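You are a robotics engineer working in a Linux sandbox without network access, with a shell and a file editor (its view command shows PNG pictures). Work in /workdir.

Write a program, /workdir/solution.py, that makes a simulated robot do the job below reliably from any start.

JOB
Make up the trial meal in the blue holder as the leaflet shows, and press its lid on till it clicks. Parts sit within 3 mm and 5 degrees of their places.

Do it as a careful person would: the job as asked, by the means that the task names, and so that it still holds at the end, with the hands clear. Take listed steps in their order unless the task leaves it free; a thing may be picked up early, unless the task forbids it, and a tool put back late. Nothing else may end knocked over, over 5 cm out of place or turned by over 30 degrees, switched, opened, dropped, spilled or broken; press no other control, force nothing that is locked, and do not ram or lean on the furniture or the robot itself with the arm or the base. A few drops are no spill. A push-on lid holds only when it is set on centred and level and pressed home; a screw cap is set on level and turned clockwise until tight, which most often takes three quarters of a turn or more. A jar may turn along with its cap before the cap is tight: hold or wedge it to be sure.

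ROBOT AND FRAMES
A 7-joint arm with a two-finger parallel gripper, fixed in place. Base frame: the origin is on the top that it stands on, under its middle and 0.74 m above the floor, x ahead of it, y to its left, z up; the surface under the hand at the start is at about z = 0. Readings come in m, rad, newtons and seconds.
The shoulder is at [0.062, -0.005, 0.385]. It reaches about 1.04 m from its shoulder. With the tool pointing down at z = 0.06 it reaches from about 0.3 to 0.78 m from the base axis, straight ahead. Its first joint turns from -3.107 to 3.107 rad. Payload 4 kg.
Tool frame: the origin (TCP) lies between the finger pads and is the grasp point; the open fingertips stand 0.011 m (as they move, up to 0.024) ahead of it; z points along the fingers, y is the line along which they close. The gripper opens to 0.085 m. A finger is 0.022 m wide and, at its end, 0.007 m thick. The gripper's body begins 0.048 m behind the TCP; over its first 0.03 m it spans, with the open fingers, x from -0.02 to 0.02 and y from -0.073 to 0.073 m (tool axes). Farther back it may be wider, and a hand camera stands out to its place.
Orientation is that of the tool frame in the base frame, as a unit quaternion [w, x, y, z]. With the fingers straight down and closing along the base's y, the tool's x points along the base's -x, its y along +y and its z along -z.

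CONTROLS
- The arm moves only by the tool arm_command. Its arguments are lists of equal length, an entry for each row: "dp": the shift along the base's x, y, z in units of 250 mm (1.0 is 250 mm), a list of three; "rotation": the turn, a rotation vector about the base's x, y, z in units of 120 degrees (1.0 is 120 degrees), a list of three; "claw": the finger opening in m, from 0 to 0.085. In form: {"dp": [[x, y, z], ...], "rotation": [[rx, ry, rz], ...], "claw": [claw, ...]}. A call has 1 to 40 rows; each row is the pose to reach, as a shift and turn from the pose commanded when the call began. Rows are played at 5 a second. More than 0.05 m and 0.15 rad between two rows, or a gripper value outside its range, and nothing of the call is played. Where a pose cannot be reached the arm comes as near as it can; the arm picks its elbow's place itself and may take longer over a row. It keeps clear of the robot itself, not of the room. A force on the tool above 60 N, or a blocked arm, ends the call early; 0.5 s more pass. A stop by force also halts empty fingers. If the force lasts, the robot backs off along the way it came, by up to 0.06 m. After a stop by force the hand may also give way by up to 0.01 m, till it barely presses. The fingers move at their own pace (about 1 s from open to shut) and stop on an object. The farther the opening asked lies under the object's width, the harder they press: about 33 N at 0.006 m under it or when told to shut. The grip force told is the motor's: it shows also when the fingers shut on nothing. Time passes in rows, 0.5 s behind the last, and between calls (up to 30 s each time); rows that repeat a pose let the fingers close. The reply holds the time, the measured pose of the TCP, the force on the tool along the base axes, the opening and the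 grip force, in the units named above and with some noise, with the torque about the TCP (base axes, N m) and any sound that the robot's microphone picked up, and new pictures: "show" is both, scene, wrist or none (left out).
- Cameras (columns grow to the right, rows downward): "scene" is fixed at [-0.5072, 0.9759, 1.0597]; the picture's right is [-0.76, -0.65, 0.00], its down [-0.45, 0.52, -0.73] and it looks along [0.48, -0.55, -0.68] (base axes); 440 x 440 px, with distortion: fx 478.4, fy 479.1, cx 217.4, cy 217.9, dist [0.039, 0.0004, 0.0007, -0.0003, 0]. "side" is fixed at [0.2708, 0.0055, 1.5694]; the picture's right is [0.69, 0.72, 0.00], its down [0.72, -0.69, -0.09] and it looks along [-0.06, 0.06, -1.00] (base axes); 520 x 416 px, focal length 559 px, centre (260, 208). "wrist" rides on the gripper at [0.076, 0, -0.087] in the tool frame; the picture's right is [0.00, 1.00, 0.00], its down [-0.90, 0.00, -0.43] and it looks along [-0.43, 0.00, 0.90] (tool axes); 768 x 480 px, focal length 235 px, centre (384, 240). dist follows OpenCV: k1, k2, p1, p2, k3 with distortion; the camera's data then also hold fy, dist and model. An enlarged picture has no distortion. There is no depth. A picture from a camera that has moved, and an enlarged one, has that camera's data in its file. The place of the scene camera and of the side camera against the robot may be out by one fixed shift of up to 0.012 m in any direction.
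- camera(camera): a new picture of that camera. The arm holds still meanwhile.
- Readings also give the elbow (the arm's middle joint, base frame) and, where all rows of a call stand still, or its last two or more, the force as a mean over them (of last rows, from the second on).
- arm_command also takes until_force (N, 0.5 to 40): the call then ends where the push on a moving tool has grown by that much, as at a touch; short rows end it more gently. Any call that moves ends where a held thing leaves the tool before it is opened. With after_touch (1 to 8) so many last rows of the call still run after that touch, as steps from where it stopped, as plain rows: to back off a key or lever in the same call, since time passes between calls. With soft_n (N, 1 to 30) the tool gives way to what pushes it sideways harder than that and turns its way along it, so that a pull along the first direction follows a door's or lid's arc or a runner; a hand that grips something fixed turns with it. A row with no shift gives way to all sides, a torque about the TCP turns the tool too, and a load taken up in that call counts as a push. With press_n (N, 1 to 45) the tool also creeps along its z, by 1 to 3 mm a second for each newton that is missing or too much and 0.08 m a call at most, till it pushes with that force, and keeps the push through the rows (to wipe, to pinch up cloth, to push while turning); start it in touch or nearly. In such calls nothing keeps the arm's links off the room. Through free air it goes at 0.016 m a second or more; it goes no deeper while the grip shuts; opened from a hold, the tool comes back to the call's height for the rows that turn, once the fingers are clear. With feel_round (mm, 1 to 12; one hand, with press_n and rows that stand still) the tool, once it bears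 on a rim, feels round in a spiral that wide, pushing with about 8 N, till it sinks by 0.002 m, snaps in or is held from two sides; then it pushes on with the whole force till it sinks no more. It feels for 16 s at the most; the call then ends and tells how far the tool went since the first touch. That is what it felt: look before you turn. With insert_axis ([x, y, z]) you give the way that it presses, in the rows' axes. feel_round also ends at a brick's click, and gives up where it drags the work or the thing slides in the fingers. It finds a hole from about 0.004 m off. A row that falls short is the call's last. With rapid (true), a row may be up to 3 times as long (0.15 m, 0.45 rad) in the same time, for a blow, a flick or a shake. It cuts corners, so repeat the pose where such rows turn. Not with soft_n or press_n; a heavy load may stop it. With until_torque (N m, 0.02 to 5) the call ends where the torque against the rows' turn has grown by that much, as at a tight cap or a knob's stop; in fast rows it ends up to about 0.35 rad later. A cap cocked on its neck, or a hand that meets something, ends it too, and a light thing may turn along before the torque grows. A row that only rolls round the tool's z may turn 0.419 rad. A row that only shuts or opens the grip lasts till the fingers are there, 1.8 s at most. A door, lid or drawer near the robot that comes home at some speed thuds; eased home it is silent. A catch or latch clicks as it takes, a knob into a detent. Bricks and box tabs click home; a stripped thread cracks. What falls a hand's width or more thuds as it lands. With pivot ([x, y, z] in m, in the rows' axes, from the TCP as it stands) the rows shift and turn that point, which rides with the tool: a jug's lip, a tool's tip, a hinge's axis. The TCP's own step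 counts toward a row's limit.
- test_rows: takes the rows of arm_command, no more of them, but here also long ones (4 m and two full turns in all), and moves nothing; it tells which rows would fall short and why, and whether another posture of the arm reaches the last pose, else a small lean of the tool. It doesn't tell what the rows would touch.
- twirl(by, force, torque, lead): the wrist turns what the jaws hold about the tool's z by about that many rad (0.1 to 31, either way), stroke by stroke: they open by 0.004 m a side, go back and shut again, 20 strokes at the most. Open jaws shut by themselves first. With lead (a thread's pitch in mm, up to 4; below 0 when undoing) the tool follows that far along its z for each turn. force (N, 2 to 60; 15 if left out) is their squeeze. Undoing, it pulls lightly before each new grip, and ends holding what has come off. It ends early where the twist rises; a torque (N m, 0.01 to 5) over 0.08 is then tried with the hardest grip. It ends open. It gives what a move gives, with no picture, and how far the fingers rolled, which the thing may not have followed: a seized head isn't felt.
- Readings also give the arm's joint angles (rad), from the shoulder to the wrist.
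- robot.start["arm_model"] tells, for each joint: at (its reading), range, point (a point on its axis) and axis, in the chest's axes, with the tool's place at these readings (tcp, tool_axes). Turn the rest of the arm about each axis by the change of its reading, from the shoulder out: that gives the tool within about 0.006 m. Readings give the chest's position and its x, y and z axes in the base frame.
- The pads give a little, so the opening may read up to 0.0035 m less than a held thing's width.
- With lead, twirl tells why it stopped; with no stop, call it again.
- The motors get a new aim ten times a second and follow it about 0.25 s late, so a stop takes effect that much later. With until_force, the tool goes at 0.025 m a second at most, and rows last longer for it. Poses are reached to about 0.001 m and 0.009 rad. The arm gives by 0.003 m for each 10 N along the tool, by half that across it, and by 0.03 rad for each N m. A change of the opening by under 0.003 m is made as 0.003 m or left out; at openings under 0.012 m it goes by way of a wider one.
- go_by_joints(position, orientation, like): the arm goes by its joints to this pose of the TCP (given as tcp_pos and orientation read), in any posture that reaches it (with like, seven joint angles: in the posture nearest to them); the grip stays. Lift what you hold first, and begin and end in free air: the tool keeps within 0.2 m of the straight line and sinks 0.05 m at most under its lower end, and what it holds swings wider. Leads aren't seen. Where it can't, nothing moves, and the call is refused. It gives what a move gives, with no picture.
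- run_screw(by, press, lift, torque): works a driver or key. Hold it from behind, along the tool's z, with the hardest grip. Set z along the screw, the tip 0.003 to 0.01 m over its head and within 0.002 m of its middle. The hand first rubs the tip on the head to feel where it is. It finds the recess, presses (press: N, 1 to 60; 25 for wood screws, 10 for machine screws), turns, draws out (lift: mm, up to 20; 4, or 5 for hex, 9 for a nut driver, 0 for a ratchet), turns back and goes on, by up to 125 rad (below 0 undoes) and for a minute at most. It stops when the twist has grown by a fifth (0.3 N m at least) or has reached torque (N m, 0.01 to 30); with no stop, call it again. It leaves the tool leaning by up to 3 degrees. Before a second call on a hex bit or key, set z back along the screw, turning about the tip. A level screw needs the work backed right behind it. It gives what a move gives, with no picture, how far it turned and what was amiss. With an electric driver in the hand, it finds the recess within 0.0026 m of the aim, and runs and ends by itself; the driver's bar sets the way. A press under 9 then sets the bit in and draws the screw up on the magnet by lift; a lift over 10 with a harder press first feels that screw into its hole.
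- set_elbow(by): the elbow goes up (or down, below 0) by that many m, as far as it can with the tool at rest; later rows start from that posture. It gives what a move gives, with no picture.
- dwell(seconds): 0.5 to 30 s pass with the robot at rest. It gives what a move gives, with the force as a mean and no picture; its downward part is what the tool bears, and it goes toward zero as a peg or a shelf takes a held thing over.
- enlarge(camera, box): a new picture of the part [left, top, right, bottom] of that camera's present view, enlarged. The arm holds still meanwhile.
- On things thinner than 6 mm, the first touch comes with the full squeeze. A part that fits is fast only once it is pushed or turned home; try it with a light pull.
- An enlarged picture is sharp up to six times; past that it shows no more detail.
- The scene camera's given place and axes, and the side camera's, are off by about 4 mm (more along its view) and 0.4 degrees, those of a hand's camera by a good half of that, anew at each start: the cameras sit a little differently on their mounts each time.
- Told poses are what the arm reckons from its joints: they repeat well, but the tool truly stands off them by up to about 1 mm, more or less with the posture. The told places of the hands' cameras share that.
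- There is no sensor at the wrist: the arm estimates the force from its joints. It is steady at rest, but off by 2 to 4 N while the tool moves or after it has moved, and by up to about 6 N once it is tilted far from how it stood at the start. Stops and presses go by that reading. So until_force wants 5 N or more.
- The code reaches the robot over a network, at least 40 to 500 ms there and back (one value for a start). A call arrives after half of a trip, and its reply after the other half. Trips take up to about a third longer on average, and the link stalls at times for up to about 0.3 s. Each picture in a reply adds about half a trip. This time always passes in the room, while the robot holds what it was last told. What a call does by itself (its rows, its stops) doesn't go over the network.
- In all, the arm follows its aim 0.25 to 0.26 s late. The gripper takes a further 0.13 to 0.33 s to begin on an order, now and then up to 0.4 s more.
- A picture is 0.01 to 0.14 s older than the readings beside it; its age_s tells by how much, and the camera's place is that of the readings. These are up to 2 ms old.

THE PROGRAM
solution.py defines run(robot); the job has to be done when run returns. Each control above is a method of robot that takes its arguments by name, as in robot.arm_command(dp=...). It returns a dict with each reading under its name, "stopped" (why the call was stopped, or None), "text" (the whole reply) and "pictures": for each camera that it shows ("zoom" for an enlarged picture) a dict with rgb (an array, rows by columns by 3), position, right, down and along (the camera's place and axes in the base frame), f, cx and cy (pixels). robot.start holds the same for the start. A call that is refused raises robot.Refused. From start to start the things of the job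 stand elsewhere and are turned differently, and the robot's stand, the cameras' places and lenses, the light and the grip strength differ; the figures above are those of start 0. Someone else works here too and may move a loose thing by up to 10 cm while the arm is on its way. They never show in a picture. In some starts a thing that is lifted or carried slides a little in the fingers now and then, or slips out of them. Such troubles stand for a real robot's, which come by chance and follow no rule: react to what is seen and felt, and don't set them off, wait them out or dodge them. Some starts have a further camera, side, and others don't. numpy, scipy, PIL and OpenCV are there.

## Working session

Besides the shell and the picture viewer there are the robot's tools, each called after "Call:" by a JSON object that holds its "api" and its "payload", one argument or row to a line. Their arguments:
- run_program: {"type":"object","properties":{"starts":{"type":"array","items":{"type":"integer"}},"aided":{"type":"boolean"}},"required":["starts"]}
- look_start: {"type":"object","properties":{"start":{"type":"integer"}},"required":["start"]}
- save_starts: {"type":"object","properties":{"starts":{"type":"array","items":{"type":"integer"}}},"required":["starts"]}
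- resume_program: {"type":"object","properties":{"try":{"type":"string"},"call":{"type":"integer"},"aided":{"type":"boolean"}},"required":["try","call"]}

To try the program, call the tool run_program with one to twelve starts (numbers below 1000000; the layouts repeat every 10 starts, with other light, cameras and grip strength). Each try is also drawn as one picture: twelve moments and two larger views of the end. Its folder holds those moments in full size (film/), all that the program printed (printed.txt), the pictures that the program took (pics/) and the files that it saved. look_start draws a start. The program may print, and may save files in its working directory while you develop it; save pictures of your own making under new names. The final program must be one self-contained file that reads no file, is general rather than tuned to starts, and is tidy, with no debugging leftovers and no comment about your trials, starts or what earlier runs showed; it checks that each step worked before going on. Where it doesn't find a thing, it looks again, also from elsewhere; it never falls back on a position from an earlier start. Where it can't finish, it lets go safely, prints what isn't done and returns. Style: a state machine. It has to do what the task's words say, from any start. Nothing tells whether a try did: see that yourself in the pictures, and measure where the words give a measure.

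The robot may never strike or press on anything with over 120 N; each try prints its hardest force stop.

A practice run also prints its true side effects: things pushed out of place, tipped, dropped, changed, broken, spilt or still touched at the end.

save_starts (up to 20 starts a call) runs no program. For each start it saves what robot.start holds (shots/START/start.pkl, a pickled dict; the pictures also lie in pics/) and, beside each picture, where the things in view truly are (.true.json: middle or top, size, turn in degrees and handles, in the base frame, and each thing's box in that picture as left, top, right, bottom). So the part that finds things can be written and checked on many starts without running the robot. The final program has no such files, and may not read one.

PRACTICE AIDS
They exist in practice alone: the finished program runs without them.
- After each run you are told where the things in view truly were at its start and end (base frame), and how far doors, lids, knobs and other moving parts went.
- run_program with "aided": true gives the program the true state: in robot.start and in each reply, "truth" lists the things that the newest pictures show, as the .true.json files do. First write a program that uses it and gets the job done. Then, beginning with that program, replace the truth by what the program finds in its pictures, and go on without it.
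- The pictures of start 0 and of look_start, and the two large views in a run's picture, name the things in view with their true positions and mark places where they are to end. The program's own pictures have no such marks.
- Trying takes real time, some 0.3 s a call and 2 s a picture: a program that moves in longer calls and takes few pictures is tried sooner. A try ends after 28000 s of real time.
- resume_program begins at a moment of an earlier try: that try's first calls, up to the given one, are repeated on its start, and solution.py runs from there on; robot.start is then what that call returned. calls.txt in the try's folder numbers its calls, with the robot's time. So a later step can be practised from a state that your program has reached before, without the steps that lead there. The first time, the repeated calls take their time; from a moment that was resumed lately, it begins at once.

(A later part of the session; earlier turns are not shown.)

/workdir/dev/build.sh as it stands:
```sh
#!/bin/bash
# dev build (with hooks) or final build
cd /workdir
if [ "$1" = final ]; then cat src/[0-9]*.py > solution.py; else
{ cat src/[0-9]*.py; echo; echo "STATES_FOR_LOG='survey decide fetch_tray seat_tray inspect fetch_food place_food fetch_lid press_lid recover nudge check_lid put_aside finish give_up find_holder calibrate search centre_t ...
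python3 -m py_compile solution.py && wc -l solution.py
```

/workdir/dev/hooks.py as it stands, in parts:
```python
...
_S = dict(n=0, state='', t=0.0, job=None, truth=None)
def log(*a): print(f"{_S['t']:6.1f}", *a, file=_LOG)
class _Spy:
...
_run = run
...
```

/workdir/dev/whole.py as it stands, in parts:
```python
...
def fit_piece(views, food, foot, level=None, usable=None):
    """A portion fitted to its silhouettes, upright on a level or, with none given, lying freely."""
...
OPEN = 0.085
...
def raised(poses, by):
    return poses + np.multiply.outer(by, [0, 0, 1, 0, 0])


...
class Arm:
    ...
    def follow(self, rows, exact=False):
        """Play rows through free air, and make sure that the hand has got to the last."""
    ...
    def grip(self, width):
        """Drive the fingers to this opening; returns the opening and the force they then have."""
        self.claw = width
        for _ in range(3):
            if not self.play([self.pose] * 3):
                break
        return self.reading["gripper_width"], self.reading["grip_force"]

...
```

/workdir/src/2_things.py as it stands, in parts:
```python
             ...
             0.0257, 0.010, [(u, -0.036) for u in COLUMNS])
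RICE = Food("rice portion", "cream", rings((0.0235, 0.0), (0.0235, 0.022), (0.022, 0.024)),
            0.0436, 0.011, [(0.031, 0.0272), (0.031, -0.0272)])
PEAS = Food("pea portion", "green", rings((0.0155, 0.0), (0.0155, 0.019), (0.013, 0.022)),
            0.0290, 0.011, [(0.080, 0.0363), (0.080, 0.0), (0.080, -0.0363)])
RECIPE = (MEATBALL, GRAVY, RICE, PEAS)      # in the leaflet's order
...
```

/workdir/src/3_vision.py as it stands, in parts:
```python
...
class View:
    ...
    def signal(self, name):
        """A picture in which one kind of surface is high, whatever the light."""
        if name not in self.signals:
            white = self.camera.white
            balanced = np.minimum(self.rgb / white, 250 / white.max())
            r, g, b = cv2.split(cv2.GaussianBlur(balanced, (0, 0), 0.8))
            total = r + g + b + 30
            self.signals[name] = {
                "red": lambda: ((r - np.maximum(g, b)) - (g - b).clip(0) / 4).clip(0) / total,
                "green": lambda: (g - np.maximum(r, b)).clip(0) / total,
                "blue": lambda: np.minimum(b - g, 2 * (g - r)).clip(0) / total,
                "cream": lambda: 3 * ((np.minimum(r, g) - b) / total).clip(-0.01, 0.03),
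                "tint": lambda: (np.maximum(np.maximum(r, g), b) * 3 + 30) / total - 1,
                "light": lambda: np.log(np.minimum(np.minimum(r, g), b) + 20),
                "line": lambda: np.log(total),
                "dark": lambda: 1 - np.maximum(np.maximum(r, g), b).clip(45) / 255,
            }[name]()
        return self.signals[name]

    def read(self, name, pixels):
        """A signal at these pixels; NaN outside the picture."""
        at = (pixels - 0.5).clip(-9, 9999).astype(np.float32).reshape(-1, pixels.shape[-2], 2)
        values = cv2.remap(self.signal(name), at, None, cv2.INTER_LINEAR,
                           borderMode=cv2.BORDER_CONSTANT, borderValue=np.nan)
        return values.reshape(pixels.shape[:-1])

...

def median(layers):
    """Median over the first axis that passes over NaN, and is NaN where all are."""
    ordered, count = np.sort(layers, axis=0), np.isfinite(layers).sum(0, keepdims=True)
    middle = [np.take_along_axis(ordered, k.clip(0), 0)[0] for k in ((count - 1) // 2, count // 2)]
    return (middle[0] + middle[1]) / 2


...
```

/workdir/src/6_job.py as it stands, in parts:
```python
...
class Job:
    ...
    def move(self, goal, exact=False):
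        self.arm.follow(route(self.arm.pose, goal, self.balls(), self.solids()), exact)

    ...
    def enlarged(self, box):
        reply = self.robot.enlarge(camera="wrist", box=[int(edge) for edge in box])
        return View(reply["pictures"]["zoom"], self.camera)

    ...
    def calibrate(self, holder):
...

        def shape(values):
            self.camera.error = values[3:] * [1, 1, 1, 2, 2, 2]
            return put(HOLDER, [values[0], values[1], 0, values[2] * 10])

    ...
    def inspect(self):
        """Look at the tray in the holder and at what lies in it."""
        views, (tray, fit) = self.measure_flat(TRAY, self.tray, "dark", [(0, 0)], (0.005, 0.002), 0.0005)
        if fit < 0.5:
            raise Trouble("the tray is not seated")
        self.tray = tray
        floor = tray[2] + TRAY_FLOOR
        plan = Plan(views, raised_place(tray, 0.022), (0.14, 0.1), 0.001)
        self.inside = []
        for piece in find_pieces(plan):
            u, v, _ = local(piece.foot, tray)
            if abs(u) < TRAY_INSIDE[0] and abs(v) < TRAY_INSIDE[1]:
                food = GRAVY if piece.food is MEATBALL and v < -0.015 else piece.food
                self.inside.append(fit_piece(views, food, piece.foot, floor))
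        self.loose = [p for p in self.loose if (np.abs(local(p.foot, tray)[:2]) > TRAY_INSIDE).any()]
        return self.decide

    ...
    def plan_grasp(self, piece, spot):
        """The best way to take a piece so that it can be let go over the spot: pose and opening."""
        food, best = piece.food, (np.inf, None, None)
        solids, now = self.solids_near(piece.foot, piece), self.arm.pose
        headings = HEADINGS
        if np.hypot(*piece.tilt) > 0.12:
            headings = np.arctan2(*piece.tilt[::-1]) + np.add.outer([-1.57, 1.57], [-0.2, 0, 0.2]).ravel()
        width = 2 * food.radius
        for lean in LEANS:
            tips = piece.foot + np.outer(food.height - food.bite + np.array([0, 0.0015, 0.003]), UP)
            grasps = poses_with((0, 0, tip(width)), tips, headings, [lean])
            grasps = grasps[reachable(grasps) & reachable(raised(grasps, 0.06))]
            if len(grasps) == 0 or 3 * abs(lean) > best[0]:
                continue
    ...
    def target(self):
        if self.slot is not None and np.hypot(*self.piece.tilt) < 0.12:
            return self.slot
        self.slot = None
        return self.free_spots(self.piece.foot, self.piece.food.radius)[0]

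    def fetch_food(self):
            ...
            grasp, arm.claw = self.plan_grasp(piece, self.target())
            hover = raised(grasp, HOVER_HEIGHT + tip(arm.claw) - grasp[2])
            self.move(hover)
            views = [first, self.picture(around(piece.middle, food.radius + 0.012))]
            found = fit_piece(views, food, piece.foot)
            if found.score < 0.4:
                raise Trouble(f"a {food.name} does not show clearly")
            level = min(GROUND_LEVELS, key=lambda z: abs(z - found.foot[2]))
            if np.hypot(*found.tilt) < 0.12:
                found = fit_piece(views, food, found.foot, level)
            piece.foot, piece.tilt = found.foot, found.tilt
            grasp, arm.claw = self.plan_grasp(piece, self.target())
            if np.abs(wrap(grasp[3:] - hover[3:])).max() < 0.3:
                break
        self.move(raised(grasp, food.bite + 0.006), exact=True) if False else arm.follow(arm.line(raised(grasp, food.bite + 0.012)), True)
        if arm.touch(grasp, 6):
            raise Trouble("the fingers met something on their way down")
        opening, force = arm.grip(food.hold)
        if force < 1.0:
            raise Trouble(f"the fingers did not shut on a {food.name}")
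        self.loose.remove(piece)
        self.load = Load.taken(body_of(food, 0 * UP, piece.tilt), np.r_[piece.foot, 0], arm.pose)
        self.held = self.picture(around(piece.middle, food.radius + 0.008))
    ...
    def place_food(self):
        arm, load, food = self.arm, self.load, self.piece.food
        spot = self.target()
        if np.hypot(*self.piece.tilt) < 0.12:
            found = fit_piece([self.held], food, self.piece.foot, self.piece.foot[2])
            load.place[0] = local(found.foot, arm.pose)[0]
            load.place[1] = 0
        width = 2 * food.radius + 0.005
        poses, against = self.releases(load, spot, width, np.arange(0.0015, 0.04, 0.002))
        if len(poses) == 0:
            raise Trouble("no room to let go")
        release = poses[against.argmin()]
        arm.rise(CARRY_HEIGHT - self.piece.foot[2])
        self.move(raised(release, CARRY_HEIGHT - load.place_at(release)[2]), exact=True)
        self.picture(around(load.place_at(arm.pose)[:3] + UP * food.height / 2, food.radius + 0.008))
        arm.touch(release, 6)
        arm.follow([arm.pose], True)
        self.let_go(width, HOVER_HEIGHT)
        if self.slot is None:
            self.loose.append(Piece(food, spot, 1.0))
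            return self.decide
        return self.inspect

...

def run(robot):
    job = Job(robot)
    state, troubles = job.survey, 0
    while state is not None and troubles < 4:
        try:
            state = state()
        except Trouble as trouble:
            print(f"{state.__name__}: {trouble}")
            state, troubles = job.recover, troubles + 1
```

View /workdir/v/a.png

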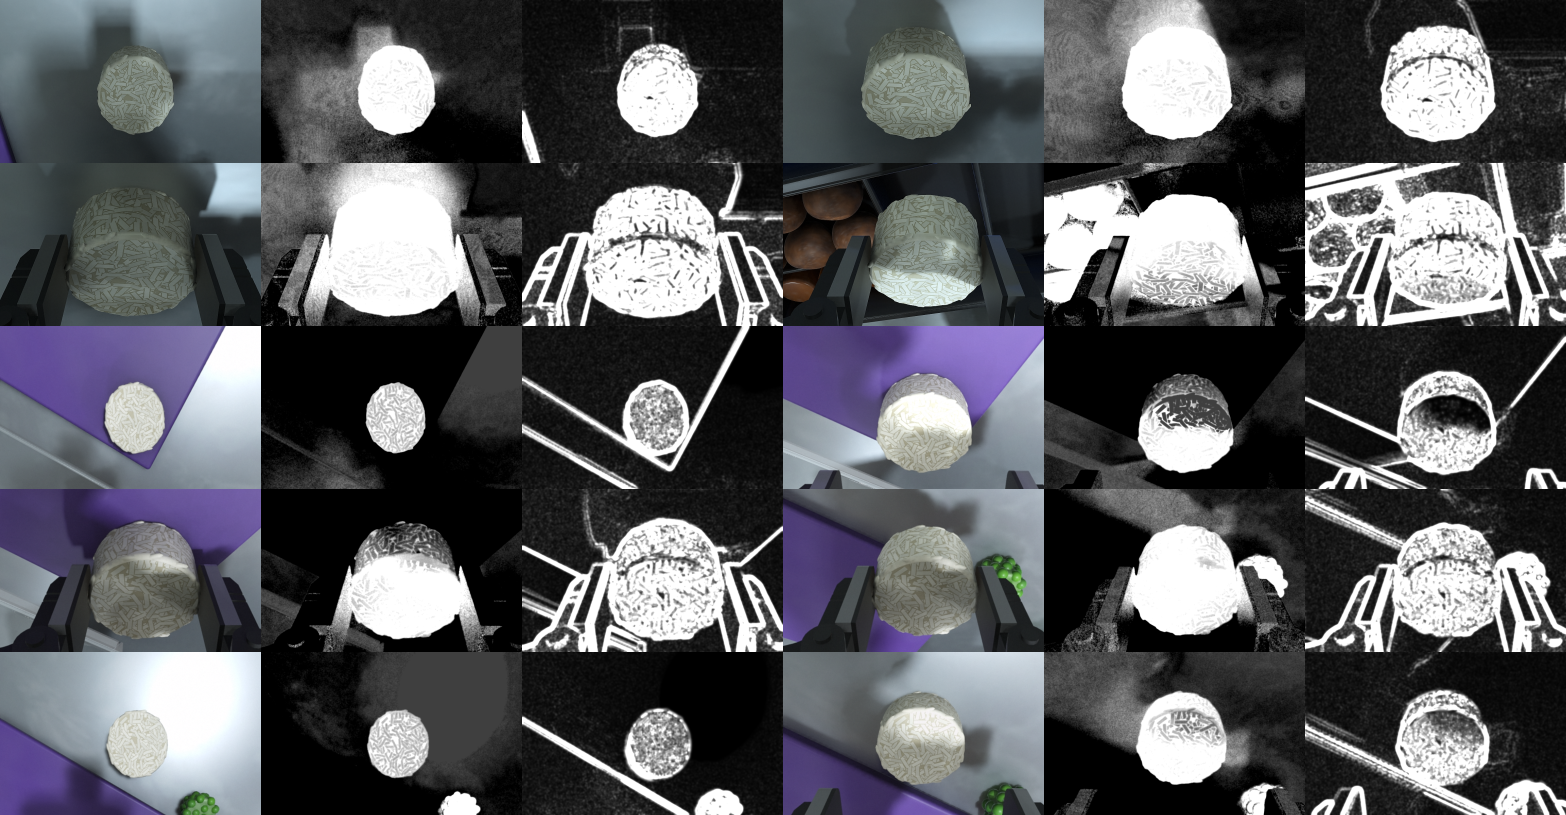

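```bash
cd /workdir; python3 - <<'E'
s=open('src/3_vision.py').read()
s=s.replace('''                "line": lambda: np.log(total),
''','''                "line": lambda: np.log(total),
                "grain": lambda: grain_of(np.log(total + 120)),
''')
s=s.replace('''def median(layers):''','''def grain_of(picture):
    """Near 1 where a picture has fine detail, and near 0 where it is smooth."""
    detail = np.abs(picture - cv2.GaussianBlur(picture, (0, 0), 2))
    return np.tanh((cv2.GaussianBlur(detail, (0, 0), 2) / 0.007) ** 2)


def median(layers):''')
open('src/3_vision.py','w').write(s)
s=open('src/2_things.py').read()
s=s.replace('"rice portion", "cream"','"rice portion", "grain"').replace("0.0290, 0.011","0.0295, 0.011")
open('src/2_things.py','w').write(s)
s=open('src/6_job.py').read()
s=s.replace('''        def shape(values):
            self.camera.error''','''        self.arm.grip(0.0)
        fingers = self.enlarged([320, 220, 448, 300])
        self.arm.grip(OPEN)

        def shape(values):
            self.camera.error''')
s=s.replace('''                self.inside.append(fit_piece(views, food, piece.foot, floor))
''','''                self.inside.append(fit_piece(views, food, piece.foot, floor))
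        self.inside = [p for p in self.inside if p.score > 0.25]
''')
s=s.replace("np.hypot(*self.piece.tilt) < 0.12","np.hypot(*self.piece.tilt) < 0.2").replace("np.hypot(*found.tilt) < 0.12","np.hypot(*found.tilt) < 0.2").replace("np.hypot(*piece.tilt) > 0.12","np.hypot(*piece.tilt) > 0.2")
s=s.replace("self.move(raised(grasp, food.bite + 0.006), exact=True) if False else arm","arm")
s=s.replace("        arm.follow([arm.pose], True)\n","")
open('src/6_job.py','w').write(s)
h=open('dev/hooks.py').read()
h=h.replace('''def run(robot):
    try: _run(_Spy(robot))
''','''def _score(robot):
    j = _S['job']; p = robot.camera(camera='scene'); T = p.get('truth')
    if T is None: return
    T = {(t['name'], tuple(t['centre'])): t for t in T + (_S['truth'] or [])}.values()
    _pk.dump(list(T), open('end.pkl', 'wb'))
def run(robot):
    try: _run(_Spy(robot)); _score(robot)
''')
open('dev/hooks.py','w').write(h)
E
dev/build.sh
```

```text
1354 solution.py
```

Call:
{"api": "run_program", "payload": {
  "starts": [32,33,34,35,36,37,38,39],
  "aided": true
}}

```text
start 32: the program ran to its end; ended at 585 s after 364 calls; force stops 0; side effects: none; picture: runs/015_start32/film.png
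truly, at the start (base frame, m): four-part tray middle [0.286, 0.446, 0.019], turned 178.0 degrees; frozen meatball middle [0.232, 0.649, 0.025], turned 173.0 degrees; frozen meatball middle [0.016, 0.365, 0.015], turned 79.0 degrees; frozen meatball middle [0.292, 0.761, 0.015], turned 179.0 degrees; frozen meatball middle [0.385, 0.564, 0.025], turned -144.0 degrees; frozen meatball middle [0.069, 0.685, 0.015], turned -170.0 degrees; frozen meatball middle [0.098, 0.362, 0.015], turned -135.0 degrees; gravy pellet middle [0.391, -0.15, 0.02], turned 131.0 degrees; gravy pellet middle [0.242, -0.145, 0.02], turned 177.0 degrees; gravy pellet middle [0.49, -0.171, 0.01], turned 18.0 degrees; rice portion middle [0.39, -0.252, 0.022], turned -135.0 degrees; rice portion middle [0.182, -0.162, 0.022], turned -23.0 degrees; pea portion middle [0.206, -0.347, 0.011], turned 173.0 degrees; pea portion middle [0.066, -0.181, 0.011], turned 144.0 degrees; pea portion middle [0.25, -0.289, 0.011], turned 35.0 degrees; clear lid middle [0.292, -0.039, 0.013], turned -3.0 degrees
truly, at the end (base frame, m): four-part tray middle [0.24, 0.2, 0.027], turned -90.0 degrees; frozen meatball middle [0.243, 0.283, 0.028], turned -169.0 degrees; frozen meatball middle [0.279, 0.25, 0.027], turned 41.0 degrees; frozen meatball middle [0.242, 0.218, 0.027], turned 44.0 degrees; frozen meatball middle [0.279, 0.216, 0.027], turned -163.0 degrees; frozen meatball middle [0.245, 0.25, 0.027], turned 168.0 degrees; frozen meatball middle [0.278, 0.283, 0.027], turned -172.0 degrees; gravy pellet middle [0.205, 0.248, 0.022], turned 161.0 degrees; gravy pellet middle [0.205, 0.279, 0.022], turned -95.0 degrees; gravy pellet middle [0.204, 0.216, 0.022], turned 104.0 degrees; rice portion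 middle [0.271, 0.17, 0.048], turned -76.0 degrees; rice portion middle [0.26, 0.167, 0.024], turned 37.0 degrees; pea portion middle [0.206, -0.347, 0.011], turned 173.0 degrees; pea portion middle [0.066, -0.181, 0.011], turned 144.0 degrees; pea portion middle [0.25, -0.289, 0.011], turned 35.0 degrees; clear lid middle [0.292, -0.039, 0.013], turned -3.0 degrees
fetch_food: a rice portion does not show clearly
decide: no meatball is in sight
fetch_food: a rice portion is not where it was
fetch_food: a rice portion is not where it was

start 33: the program ran to its end; ended at 684 s after 415 calls; force stops 0; side effects: none; picture: runs/015_start33/film.png
truly, at the start (base frame, m): four-part tray middle [0.314, 0.426, 0.019], turned -178.0 degrees; frozen meatball middle [0.362, 0.616, 0.025], turned -109.0 degrees; frozen meatball middle [0.328, 0.565, 0.025], turned 165.0 degrees; frozen meatball middle [0.164, 0.724, 0.015], turned 70.0 degrees; frozen meatball middle [0.383, 0.554, 0.025], turned -142.0 degrees; frozen meatball middle [0.537, 0.52, 0.015], turned 56.0 degrees; frozen meatball middle [0.273, 0.711, 0.015], turned -142.0 degrees; gravy pellet middle [0.164, -0.224, 0.02], turned 167.0 degrees; gravy pellet middle [0.408, -0.165, 0.01], turned -128.0 degrees; gravy pellet middle [0.46, -0.281, 0.01], turned -118.0 degrees; rice portion middle [0.233, -0.158, 0.022], turned -144.0 degrees; rice portion middle [0.052, -0.25, 0.022], turned 5.0 degrees; pea portion middle [0.18, -0.308, 0.016], turned -177.0 degrees; pea portion middle [0.364, 0.157, 0.011], turned 157.0 degrees; pea portion middle [0.236, 0.238, 0.019], turned 0.0 degrees; clear lid middle [0.305, -0.032, 0.013], turned -1.0 degrees
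truly, at the end (base frame, m): four-part tray middle [0.241, 0.201, 0.027], turned -90.0 degrees; frozen meatball middle [0.245, 0.284, 0.027], turned -86.0 degrees; frozen meatball middle [0.28, 0.283, 0.027], turned 135.0 degrees; frozen meatball middle [0.247, 0.215, 0.027], turned 142.0 degrees; frozen meatball middle [0.278, 0.253, 0.027], turned -160.0 degrees; frozen meatball middle [0.281, 0.217, 0.027], turned 4.0 degrees; frozen meatball middle [0.246, 0.245, 0.027], turned -126.0 degrees; gravy pellet middle [0.208, 0.252, 0.022], turned -101.0 degrees; gravy pellet middle [0.206, 0.285, 0.022], turned -39.0 degrees; gravy pellet middle [0.207, 0.217, 0.022], turned -15.0 degrees; rice portion middle [0.268, 0.17, 0.024], turned -116.0 degrees; rice portion middle [0.214, 0.171, 0.024], turned 126.0 degrees; pea portion middle [0.18, -0.308, 0.016], turned -176.0 degrees; pea portion middle [0.278, 0.122, 0.023], turned 163.0 degrees; pea portion middle [0.244, 0.123, 0.023], turned 9.0 degrees; clear lid middle [0.305, -0.032, 0.013], turned -1.0 degrees
fetch_food: the fingers met something on their way down
fetch_food: no room for the fingers at a rice portion
fetch_food: no room for the fingers at a rice portion
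fetch_food: no room for the fingers at a rice portion

start 34: the program ran to its end; ended at 506 s after 314 calls; force stops 0; side effects: none; picture: runs/015_start34/film.png
truly, at the start (base frame, m): four-part tray middle [0.327, 0.353, 0.019], turned -177.0 degrees; frozen meatball middle [0.079, 0.238, 0.015], turned -180.0 degrees; frozen meatball middle [-0.002, 0.465, 0.015], turned 32.0 degrees; frozen meatball middle [0.342, 0.703, 0.015], turned 86.0 degrees; frozen meatball middle [0.455, 0.595, 0.015], turned 158.0 degrees; frozen meatball middle [0.13, 0.362, 0.015], turned 72.0 degrees; frozen meatball middle [0.055, 0.509, 0.015], turned 114.0 degrees; gravy pellet middle [0.21, -0.288, 0.02], turned 18.0 degrees; gravy pellet middle [0.236, -0.379, 0.01], turned -77.0 degrees; gravy pellet middle [0.257, -0.271, 0.02], turned 89.0 degrees; rice portion middle [0.516, -0.226, 0.012], turned -51.0 degrees; rice portion middle [0.195, -0.212, 0.022], turned -124.0 degrees; pea portion middle [0.326, -0.371, 0.011], turned 70.0 degrees; pea portion middle [0.342, -0.264, 0.021], turned -51.0 degrees; pea portion middle [0.387, 0.051, 0.011], turned 107.0 degrees; clear lid middle [0.293, -0.075, 0.013], turned -6.0 degrees
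truly, at the end (base frame, m): four-part tray middle [0.239, 0.149, 0.027], turned -90.0 degrees; frozen meatball middle [0.278, 0.199, 0.027], turned 134.0 degrees; frozen meatball middle [0.247, 0.232, 0.027], turned 29.0 degrees; frozen meatball middle [0.248, 0.164, 0.027], turned -177.0 degrees; frozen meatball middle [0.242, 0.195, 0.027], turned 42.0 degrees; frozen meatball middle [0.279, 0.229, 0.027], turned 54.0 degrees; frozen meatball middle [0.279, 0.165, 0.028], turned 27.0 degrees; gravy pellet middle [0.205, 0.198, 0.022], turned 97.0 degrees; gravy pellet middle [0.204, 0.165, 0.022], turned 77.0 degrees; gravy pellet middle [0.203, 0.231, 0.022], turned -135.0 degrees; rice portion middle [0.516, -0.225, 0.012], turned -50.0 degrees; rice portion middle [0.266, 0.117, 0.024], turned -47.0 degrees; pea portion middle [0.326, -0.371, 0.011], turned 70.0 degrees; pea portion middle [0.342, -0.264, 0.021], turned -51.0 degrees; pea portion middle [0.387, 0.051, 0.011], turned 107.0 degrees; clear lid middle [0.293, -0.075, 0.013], turned -6.0 degrees
fetch_food: no room for the fingers at a rice portion
survey: out of reach
recover: out of reach
recover: out of reach

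start 35: the program ran to its end; ended at 333 s after 187 calls; force stops 0; side effects: none; picture: runs/015_start35/film.png
truly, at the start (base frame, m): four-part tray middle [0.493, 0.236, 0.019], turned 137.0 degrees; frozen meatball middle [0.761, 0.24, 0.025], turned 92.0 degrees; frozen meatball middle [0.656, 0.497, 0.015], turned 178.0 degrees; frozen meatball middle [0.665, 0.032, 0.015], turned 150.0 degrees; frozen meatball middle [0.738, 0.437, 0.015], turned -96.0 degrees; frozen meatball middle [0.772, 0.148, 0.014], turned 38.0 degrees; frozen meatball middle [0.468, 0.501, 0.015], turned -179.0 degrees; gravy pellet middle [0.114, -0.439, 0.01], turned 74.0 degrees; gravy pellet middle [0.07, -0.247, 0.02], turned -65.0 degrees; gravy pellet middle [0.092, -0.304, 0.02], turned 136.0 degrees; rice portion middle [0.244, -0.448, 0.012], turned 53.0 degrees; rice portion middle [0.112, -0.203, 0.022], turned -42.0 degrees; pea portion middle [0.411, -0.149, 0.011], turned -42.0 degrees; pea portion middle [-0.054, -0.225, 0.011], turned 72.0 degrees; pea portion middle [0.315, -0.399, 0.011], turned 86.0 degrees; clear lid middle [0.264, -0.168, 0.013], turned -46.0 degrees
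truly, at the end (base frame, m): four-part tray middle [0.38, 0.042, 0.027], turned -135.0 degrees; frozen meatball middle [0.397, 0.047, 0.026], turned 50.0 degrees; frozen meatball middle [0.656, 0.497, 0.015], turned 178.0 degrees; frozen meatball middle [0.465, 0.074, 0.027], turned 153.0 degrees; frozen meatball middle [0.433, 0.042, 0.026], turned -83.0 degrees; frozen meatball middle [0.418, 0.071, 0.027], turned 59.0 degrees; frozen meatball middle [0.324, 0.041, 0.026], turned 41.0 degrees; gravy pellet middle [0.114, -0.439, 0.01], turned 74.0 degrees; gravy pellet middle [0.07, -0.247, 0.02], turned -65.0 degrees; gravy pellet middle [0.092, -0.304, 0.02], turned 136.0 degrees; rice portion middle [0.244, -0.448, 0.012], turned 53.0 degrees; rice portion middle [0.112, -0.203, 0.022], turned -42.0 degrees; pea portion middle [0.411, -0.149, 0.011], turned -42.0 degrees; pea portion middle [-0.054, -0.225, 0.011], turned 72.0 degrees; pea portion middle [0.315, -0.399, 0.011], turned 86.0 degrees; clear lid middle [0.264, -0.168, 0.013], turned -46.0 degrees
fetch_food: a meatball does not show clearly
place_food: stopped in row 19: the held thing left the tool; the commanded pose is now the measured one
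survey: out of reach
recover: out of reach

start 36: the program ran to its end; ended at 442 s after 249 calls; force stops 0; side effects: none; picture: runs/015_start36/film.png
truly, at the start (base frame, m): four-part tray middle [0.517, 0.199, 0.019], turned 134.0 degrees; frozen meatball middle [0.742, 0.204, 0.025], turned -42.0 degrees; frozen meatball middle [0.455, 0.395, 0.015], turned 60.0 degrees; frozen meatball middle [0.624, 0.404, 0.025], turned -93.0 degrees; frozen meatball middle [0.626, 0.274, 0.025], turned -157.0 degrees; frozen meatball middle [0.788, 0.401, 0.015], turned -121.0 degrees; frozen meatball middle [0.677, 0.139, 0.015], turned -107.0 degrees; gravy pellet middle [0.229, -0.425, 0.01], turned 157.0 degrees; gravy pellet middle [0.186, -0.35, 0.02], turned -18.0 degrees; gravy pellet middle [0.29, -0.401, 0.01], turned 82.0 degrees; rice portion middle [-0.015, -0.309, 0.012], turned -82.0 degrees; rice portion middle [0.077, -0.159, 0.022], turned -65.0 degrees; pea portion middle [0.044, -0.242, 0.021], turned 39.0 degrees; pea portion middle [0.436, -0.097, 0.011], turned 23.0 degrees; pea portion middle [0.233, -0.302, 0.021], turned 70.0 degrees; clear lid middle [0.287, -0.164, 0.013], turned -39.0 degrees
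truly, at the end (base frame, m): four-part tray middle [0.383, 0.042, 0.027], turned -135.0 degrees; frozen meatball middle [0.443, 0.099, 0.027], turned -15.0 degrees; frozen meatball middle [0.422, 0.029, 0.027], turned 11.0 degrees; frozen meatball middle [0.421, 0.075, 0.027], turned -106.0 degrees; frozen meatball middle [0.444, 0.052, 0.027], turned 176.0 degrees; frozen meatball middle [0.443, 0.05, 0.057], turned -180.0 degrees; frozen meatball middle [0.469, 0.071, 0.027], turned -103.0 degrees; gravy pellet middle [0.229, -0.425, 0.01], turned 157.0 degrees; gravy pellet middle [0.186, -0.35, 0.02], turned -18.0 degrees; gravy pellet middle [0.29, -0.401, 0.01], turned 82.0 degrees; rice portion middle [-0.015, -0.309, 0.012], turned -82.0 degrees; rice portion middle [0.077, -0.159, 0.022], turned -65.0 degrees; pea portion middle [0.044, -0.242, 0.021], turned 39.0 degrees; pea portion middle [0.436, -0.097, 0.011], turned 23.0 degrees; pea portion middle [0.233, -0.302, 0.021], turned 70.0 degrees; clear lid middle [0.287, -0.164, 0.013], turned -39.0 degrees
decide: no meatball is in sight
decide: no meatball is in sight
decide: no meatball is in sight
decide: no meatball is in sight

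start 37: the program ran to its end; ended at 312 s after 167 calls; force stops 0; side effects: none; picture: runs/015_start37/film.png
truly, at the start (base frame, m): four-part tray middle [0.506, 0.099, 0.019], turned 131.0 degrees; frozen meatball middle [0.669, 0.188, 0.025], turned -25.0 degrees; frozen meatball middle [0.334, 0.177, 0.015], turned -89.0 degrees; frozen meatball middle [0.656, 0.408, 0.015], turned 153.0 degrees; frozen meatball middle [0.591, 0.198, 0.025], turned -88.0 degrees; frozen meatball middle [0.697, 0.338, 0.015], turned -96.0 degrees; frozen meatball middle [0.728, -0.046, 0.015], turned -5.0 degrees; gravy pellet middle [-0.097, -0.152, 0.01], turned -111.0 degrees; gravy pellet middle [0.172, -0.371, 0.02], turned 22.0 degrees; gravy pellet middle [0.043, -0.253, 0.02], turned -145.0 degrees; rice portion middle [0.253, -0.497, 0.012], turned -90.0 degrees; rice portion middle [0.176, -0.554, 0.012], turned 14.0 degrees; pea portion middle [0.299, -0.388, 0.011], turned -165.0 degrees; pea portion middle [0.195, -0.452, 0.011], turned 112.0 degrees; pea portion middle [-0.085, -0.407, 0.011], turned -160.0 degrees; clear lid middle [0.176, -0.212, 0.013], turned -43.0 degrees
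truly, at the end (base frame, m): four-part tray middle [0.311, -0.028, 0.027], turned -135.0 degrees; frozen meatball middle [0.669, 0.188, 0.025], turned -25.0 degrees; frozen meatball middle [0.398, 0.001, 0.027], turned -108.0 degrees; frozen meatball middle [0.656, 0.408, 0.015], turned 153.0 degrees; frozen meatball middle [0.613, 0.273, 0.025], turned -86.0 degrees; frozen meatball middle [0.697, 0.338, 0.015], turned -96.0 degrees; frozen meatball middle [0.728, -0.046, 0.015], turned -5.0 degrees; gravy pellet middle [-0.097, -0.152, 0.01], turned -111.0 degrees; gravy pellet middle [0.172, -0.371, 0.02], turned 22.0 degrees; gravy pellet middle [0.043, -0.253, 0.02], turned -145.0 degrees; rice portion middle [0.253, -0.497, 0.012], turned -90.0 degrees; rice portion middle [0.176, -0.554, 0.012], turned 14.0 degrees; pea portion middle [0.299, -0.388, 0.011], turned -165.0 degrees; pea portion middle [0.195, -0.452, 0.011], turned 112.0 degrees; pea portion middle [-0.085, -0.407, 0.011], turned -160.0 degrees; clear lid middle [0.176, -0.212, 0.013], turned -43.0 degrees
fetch_food: the fingers did not shut on a meatball
fetch_food: no free way for the hand
fetch_food: no free way for the hand
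fetch_food: no free way for the hand

start 38: the program ran to its end; ended at 377 s after 215 calls; force stops 0; side effects: none; picture: runs/015_start38/film.png
truly, at the start (base frame, m): four-part tray middle [0.28, 0.376, 0.019], turned -179.0 degrees; frozen meatball middle [0.506, 0.662, 0.015], turned -156.0 degrees; frozen meatball middle [0.503, 0.465, 0.015], turned -142.0 degrees; frozen meatball middle [0.411, 0.486, 0.025], turned -13.0 degrees; frozen meatball middle [0.251, 0.509, 0.025], turned 50.0 degrees; frozen meatball middle [0.076, 0.288, 0.015], turned -37.0 degrees; frozen meatball middle [0.193, 0.528, 0.015], turned -118.0 degrees; gravy pellet middle [0.342, -0.349, 0.01], turned 150.0 degrees; gravy pellet middle [0.248, -0.335, 0.01], turned -173.0 degrees; gravy pellet middle [0.249, -0.27, 0.02], turned -14.0 degrees; rice portion middle [0.458, -0.302, 0.012], turned -170.0 degrees; rice portion middle [0.114, -0.345, 0.012], turned -52.0 degrees; pea portion middle [0.275, -0.21, 0.021], turned 53.0 degrees; pea portion middle [0.509, -0.164, 0.011], turned 55.0 degrees; pea portion middle [0.382, 0.126, 0.011], turned -133.0 degrees; clear lid middle [0.29, -0.067, 0.013], turned -4.0 degrees
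truly, at the end (base frame, m): four-part tray middle [0.241, 0.149, 0.027], turned -90.0 degrees; frozen meatball middle [0.241, 0.205, 0.036], turned 78.0 degrees; frozen meatball middle [0.281, 0.163, 0.028], turned 128.0 degrees; frozen meatball middle [0.256, 0.179, 0.026], turned -160.0 degrees; frozen meatball middle [0.279, 0.2, 0.027], turned 14.0 degrees; frozen meatball middle [0.279, 0.233, 0.027], turned -82.0 degrees; frozen meatball middle [0.246, 0.233, 0.027], turned -97.0 degrees; gravy pellet middle [0.342, -0.349, 0.01], turned 150.0 degrees; gravy pellet middle [0.248, -0.335, 0.01], turned -173.0 degrees; gravy pellet middle [0.249, -0.27, 0.02], turned -14.0 degrees; rice portion middle [0.458, -0.302, 0.012], turned -170.0 degrees; rice portion middle [0.114, -0.345, 0.012], turned -52.0 degrees; pea portion middle [0.275, -0.21, 0.021], turned 53.0 degrees; pea portion middle [0.509, -0.164, 0.011], turned 55.0 degrees; pea portion middle [0.382, 0.126, 0.011], turned -133.0 degrees; clear lid middle [0.29, -0.067, 0.013], turned -4.0 degrees
decide: no meatball is in sight
survey: out of reach
recover: out of reach
recover: out of reach

start 39: the program ran to its end; ended at 616 s after 364 calls; force stops 0; side effects: none; picture: runs/015_start39/film.png
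truly, at the start (base frame, m): four-part tray middle [0.583, 0.169, 0.019], turned 134.0 degrees; frozen meatball middle [0.323, 0.288, 0.015], turned 148.0 degrees; frozen meatball middle [0.815, 0.319, 0.015], turned -123.0 degrees; frozen meatball middle [0.358, 0.19, 0.015], turned -64.0 degrees; frozen meatball middle [0.651, 0.271, 0.025], turned 128.0 degrees; frozen meatball middle [0.544, 0.372, 0.015], turned -83.0 degrees; frozen meatball middle [0.721, 0.228, 0.025], turned 137.0 degrees; gravy pellet middle [0.008, -0.362, 0.01], turned 80.0 degrees; gravy pellet middle [0.334, -0.333, 0.01], turned -104.0 degrees; gravy pellet middle [0.045, -0.243, 0.02], turned -10.0 degrees; rice portion middle [0.24, -0.457, 0.012], turned 137.0 degrees; rice portion middle [0.072, -0.16, 0.022], turned -71.0 degrees; pea portion middle [0.123, -0.335, 0.021], turned -46.0 degrees; pea portion middle [0.167, -0.306, 0.021], turned -137.0 degrees; pea portion middle [0.125, -0.421, 0.011], turned -138.0 degrees; clear lid middle [0.261, -0.171, 0.013], turned -45.0 degrees
truly, at the end (base frame, m): four-part tray middle [0.381, 0.042, 0.027], turned -135.0 degrees; frozen meatball middle [0.444, 0.05, 0.027], turned 114.0 degrees; frozen meatball middle [0.396, 0.048, 0.027], turned -34.0 degrees; frozen meatball middle [0.467, 0.073, 0.027], turned -58.0 degrees; frozen meatball middle [0.422, 0.028, 0.027], turned 111.0 degrees; frozen meatball middle [0.445, 0.096, 0.027], turned -56.0 degrees; frozen meatball middle [0.421, 0.075, 0.027], turned 135.0 degrees; gravy pellet middle [0.368, 0.077, 0.022], turned 143.0 degrees; gravy pellet middle [0.415, 0.125, 0.022], turned -49.0 degrees; gravy pellet middle [0.391, 0.102, 0.022], turned 69.0 degrees; rice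 portion middle [0.337, 0.041, 0.024], turned -179.0 degrees; rice portion middle [0.379, 0.001, 0.024], turned -11.0 degrees; pea portion middle [0.123, -0.335, 0.021], turned -46.0 degrees; pea portion middle [0.352, -0.041, 0.023], turned -45.0 degrees; pea portion middle [0.125, -0.421, 0.011], turned -138.0 degrees; clear lid middle [0.261, -0.171, 0.013], turned -45.0 degrees
fetch_food: no room for the fingers at a rice portion
decide: no rice portion is in sight
decide: no rice portion is in sight
decide: no rice portion is in sight
```

```bash
cd /workdir; ls; wc -l src/* dev/*.py; ls runs | tail -30; cat dev/build.sh
```

```text
__pycache__
dev
pics
runs
shots
solution.py
src
start0
v
    73 src/1_head.py
    96 src/2_things.py
   211 src/3_vision.py
   187 src/4_find.py
   231 src/5_motion.py
   489 src/6_job.py
    19 dev/c1.py
   107 dev/explib.py
    18 dev/geo.py
    65 dev/hooks.py
    34 dev/lib.py
    24 dev/m1.py
    20 dev/m2.py
    18 dev/mont.py
    60 dev/p0.py
    39 dev/s1.py
    13 dev/t1.py
    10 dev/t2.py
    26 dev/t3.py
     6 dev/t4.py
     8 dev/t5.py
    19 dev/top.py
  1276 dev/whole.py
  3049 total
003_start0
004_start3
005_start4
006_start3
007_start3
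008_start3
009_start2
010_start20
010_start21
010_start22
010_start23
010_start24
010_start25
010_start26
010_start27
010_start28
010_start29
011_start8
012_start8
013_start30
014_start30
014_start31
015_start32
015_start33
015_start34
015_start35
015_start36
015_start37
015_start38
015_start39
#!/bin/bash
# dev build (with hooks) or final build
cd /workdir
if [ "$1" = final ]; then cat src/[0-9]*.py > solution.py; else
{ cat src/[0-9]*.py; echo; echo "STATES_FOR_LOG='survey decide fetch_tray seat_tray inspect fetch_food place_food fetch_lid press_lid recover nudge check_lid put_aside finish give_up find_holder calibrate search centre_tray'.split() if False else [n for n in 'survey fetch_tray seat_tray inspect fetch_food place_food fetch_lid press_lid recover nudge check_lid put_aside finish give_up find_holder search centre_tray'.split()]"; cat dev/hooks.py; } > solution.py; fi
python3 -m py_compile solution.py && wc -l solution.py
```

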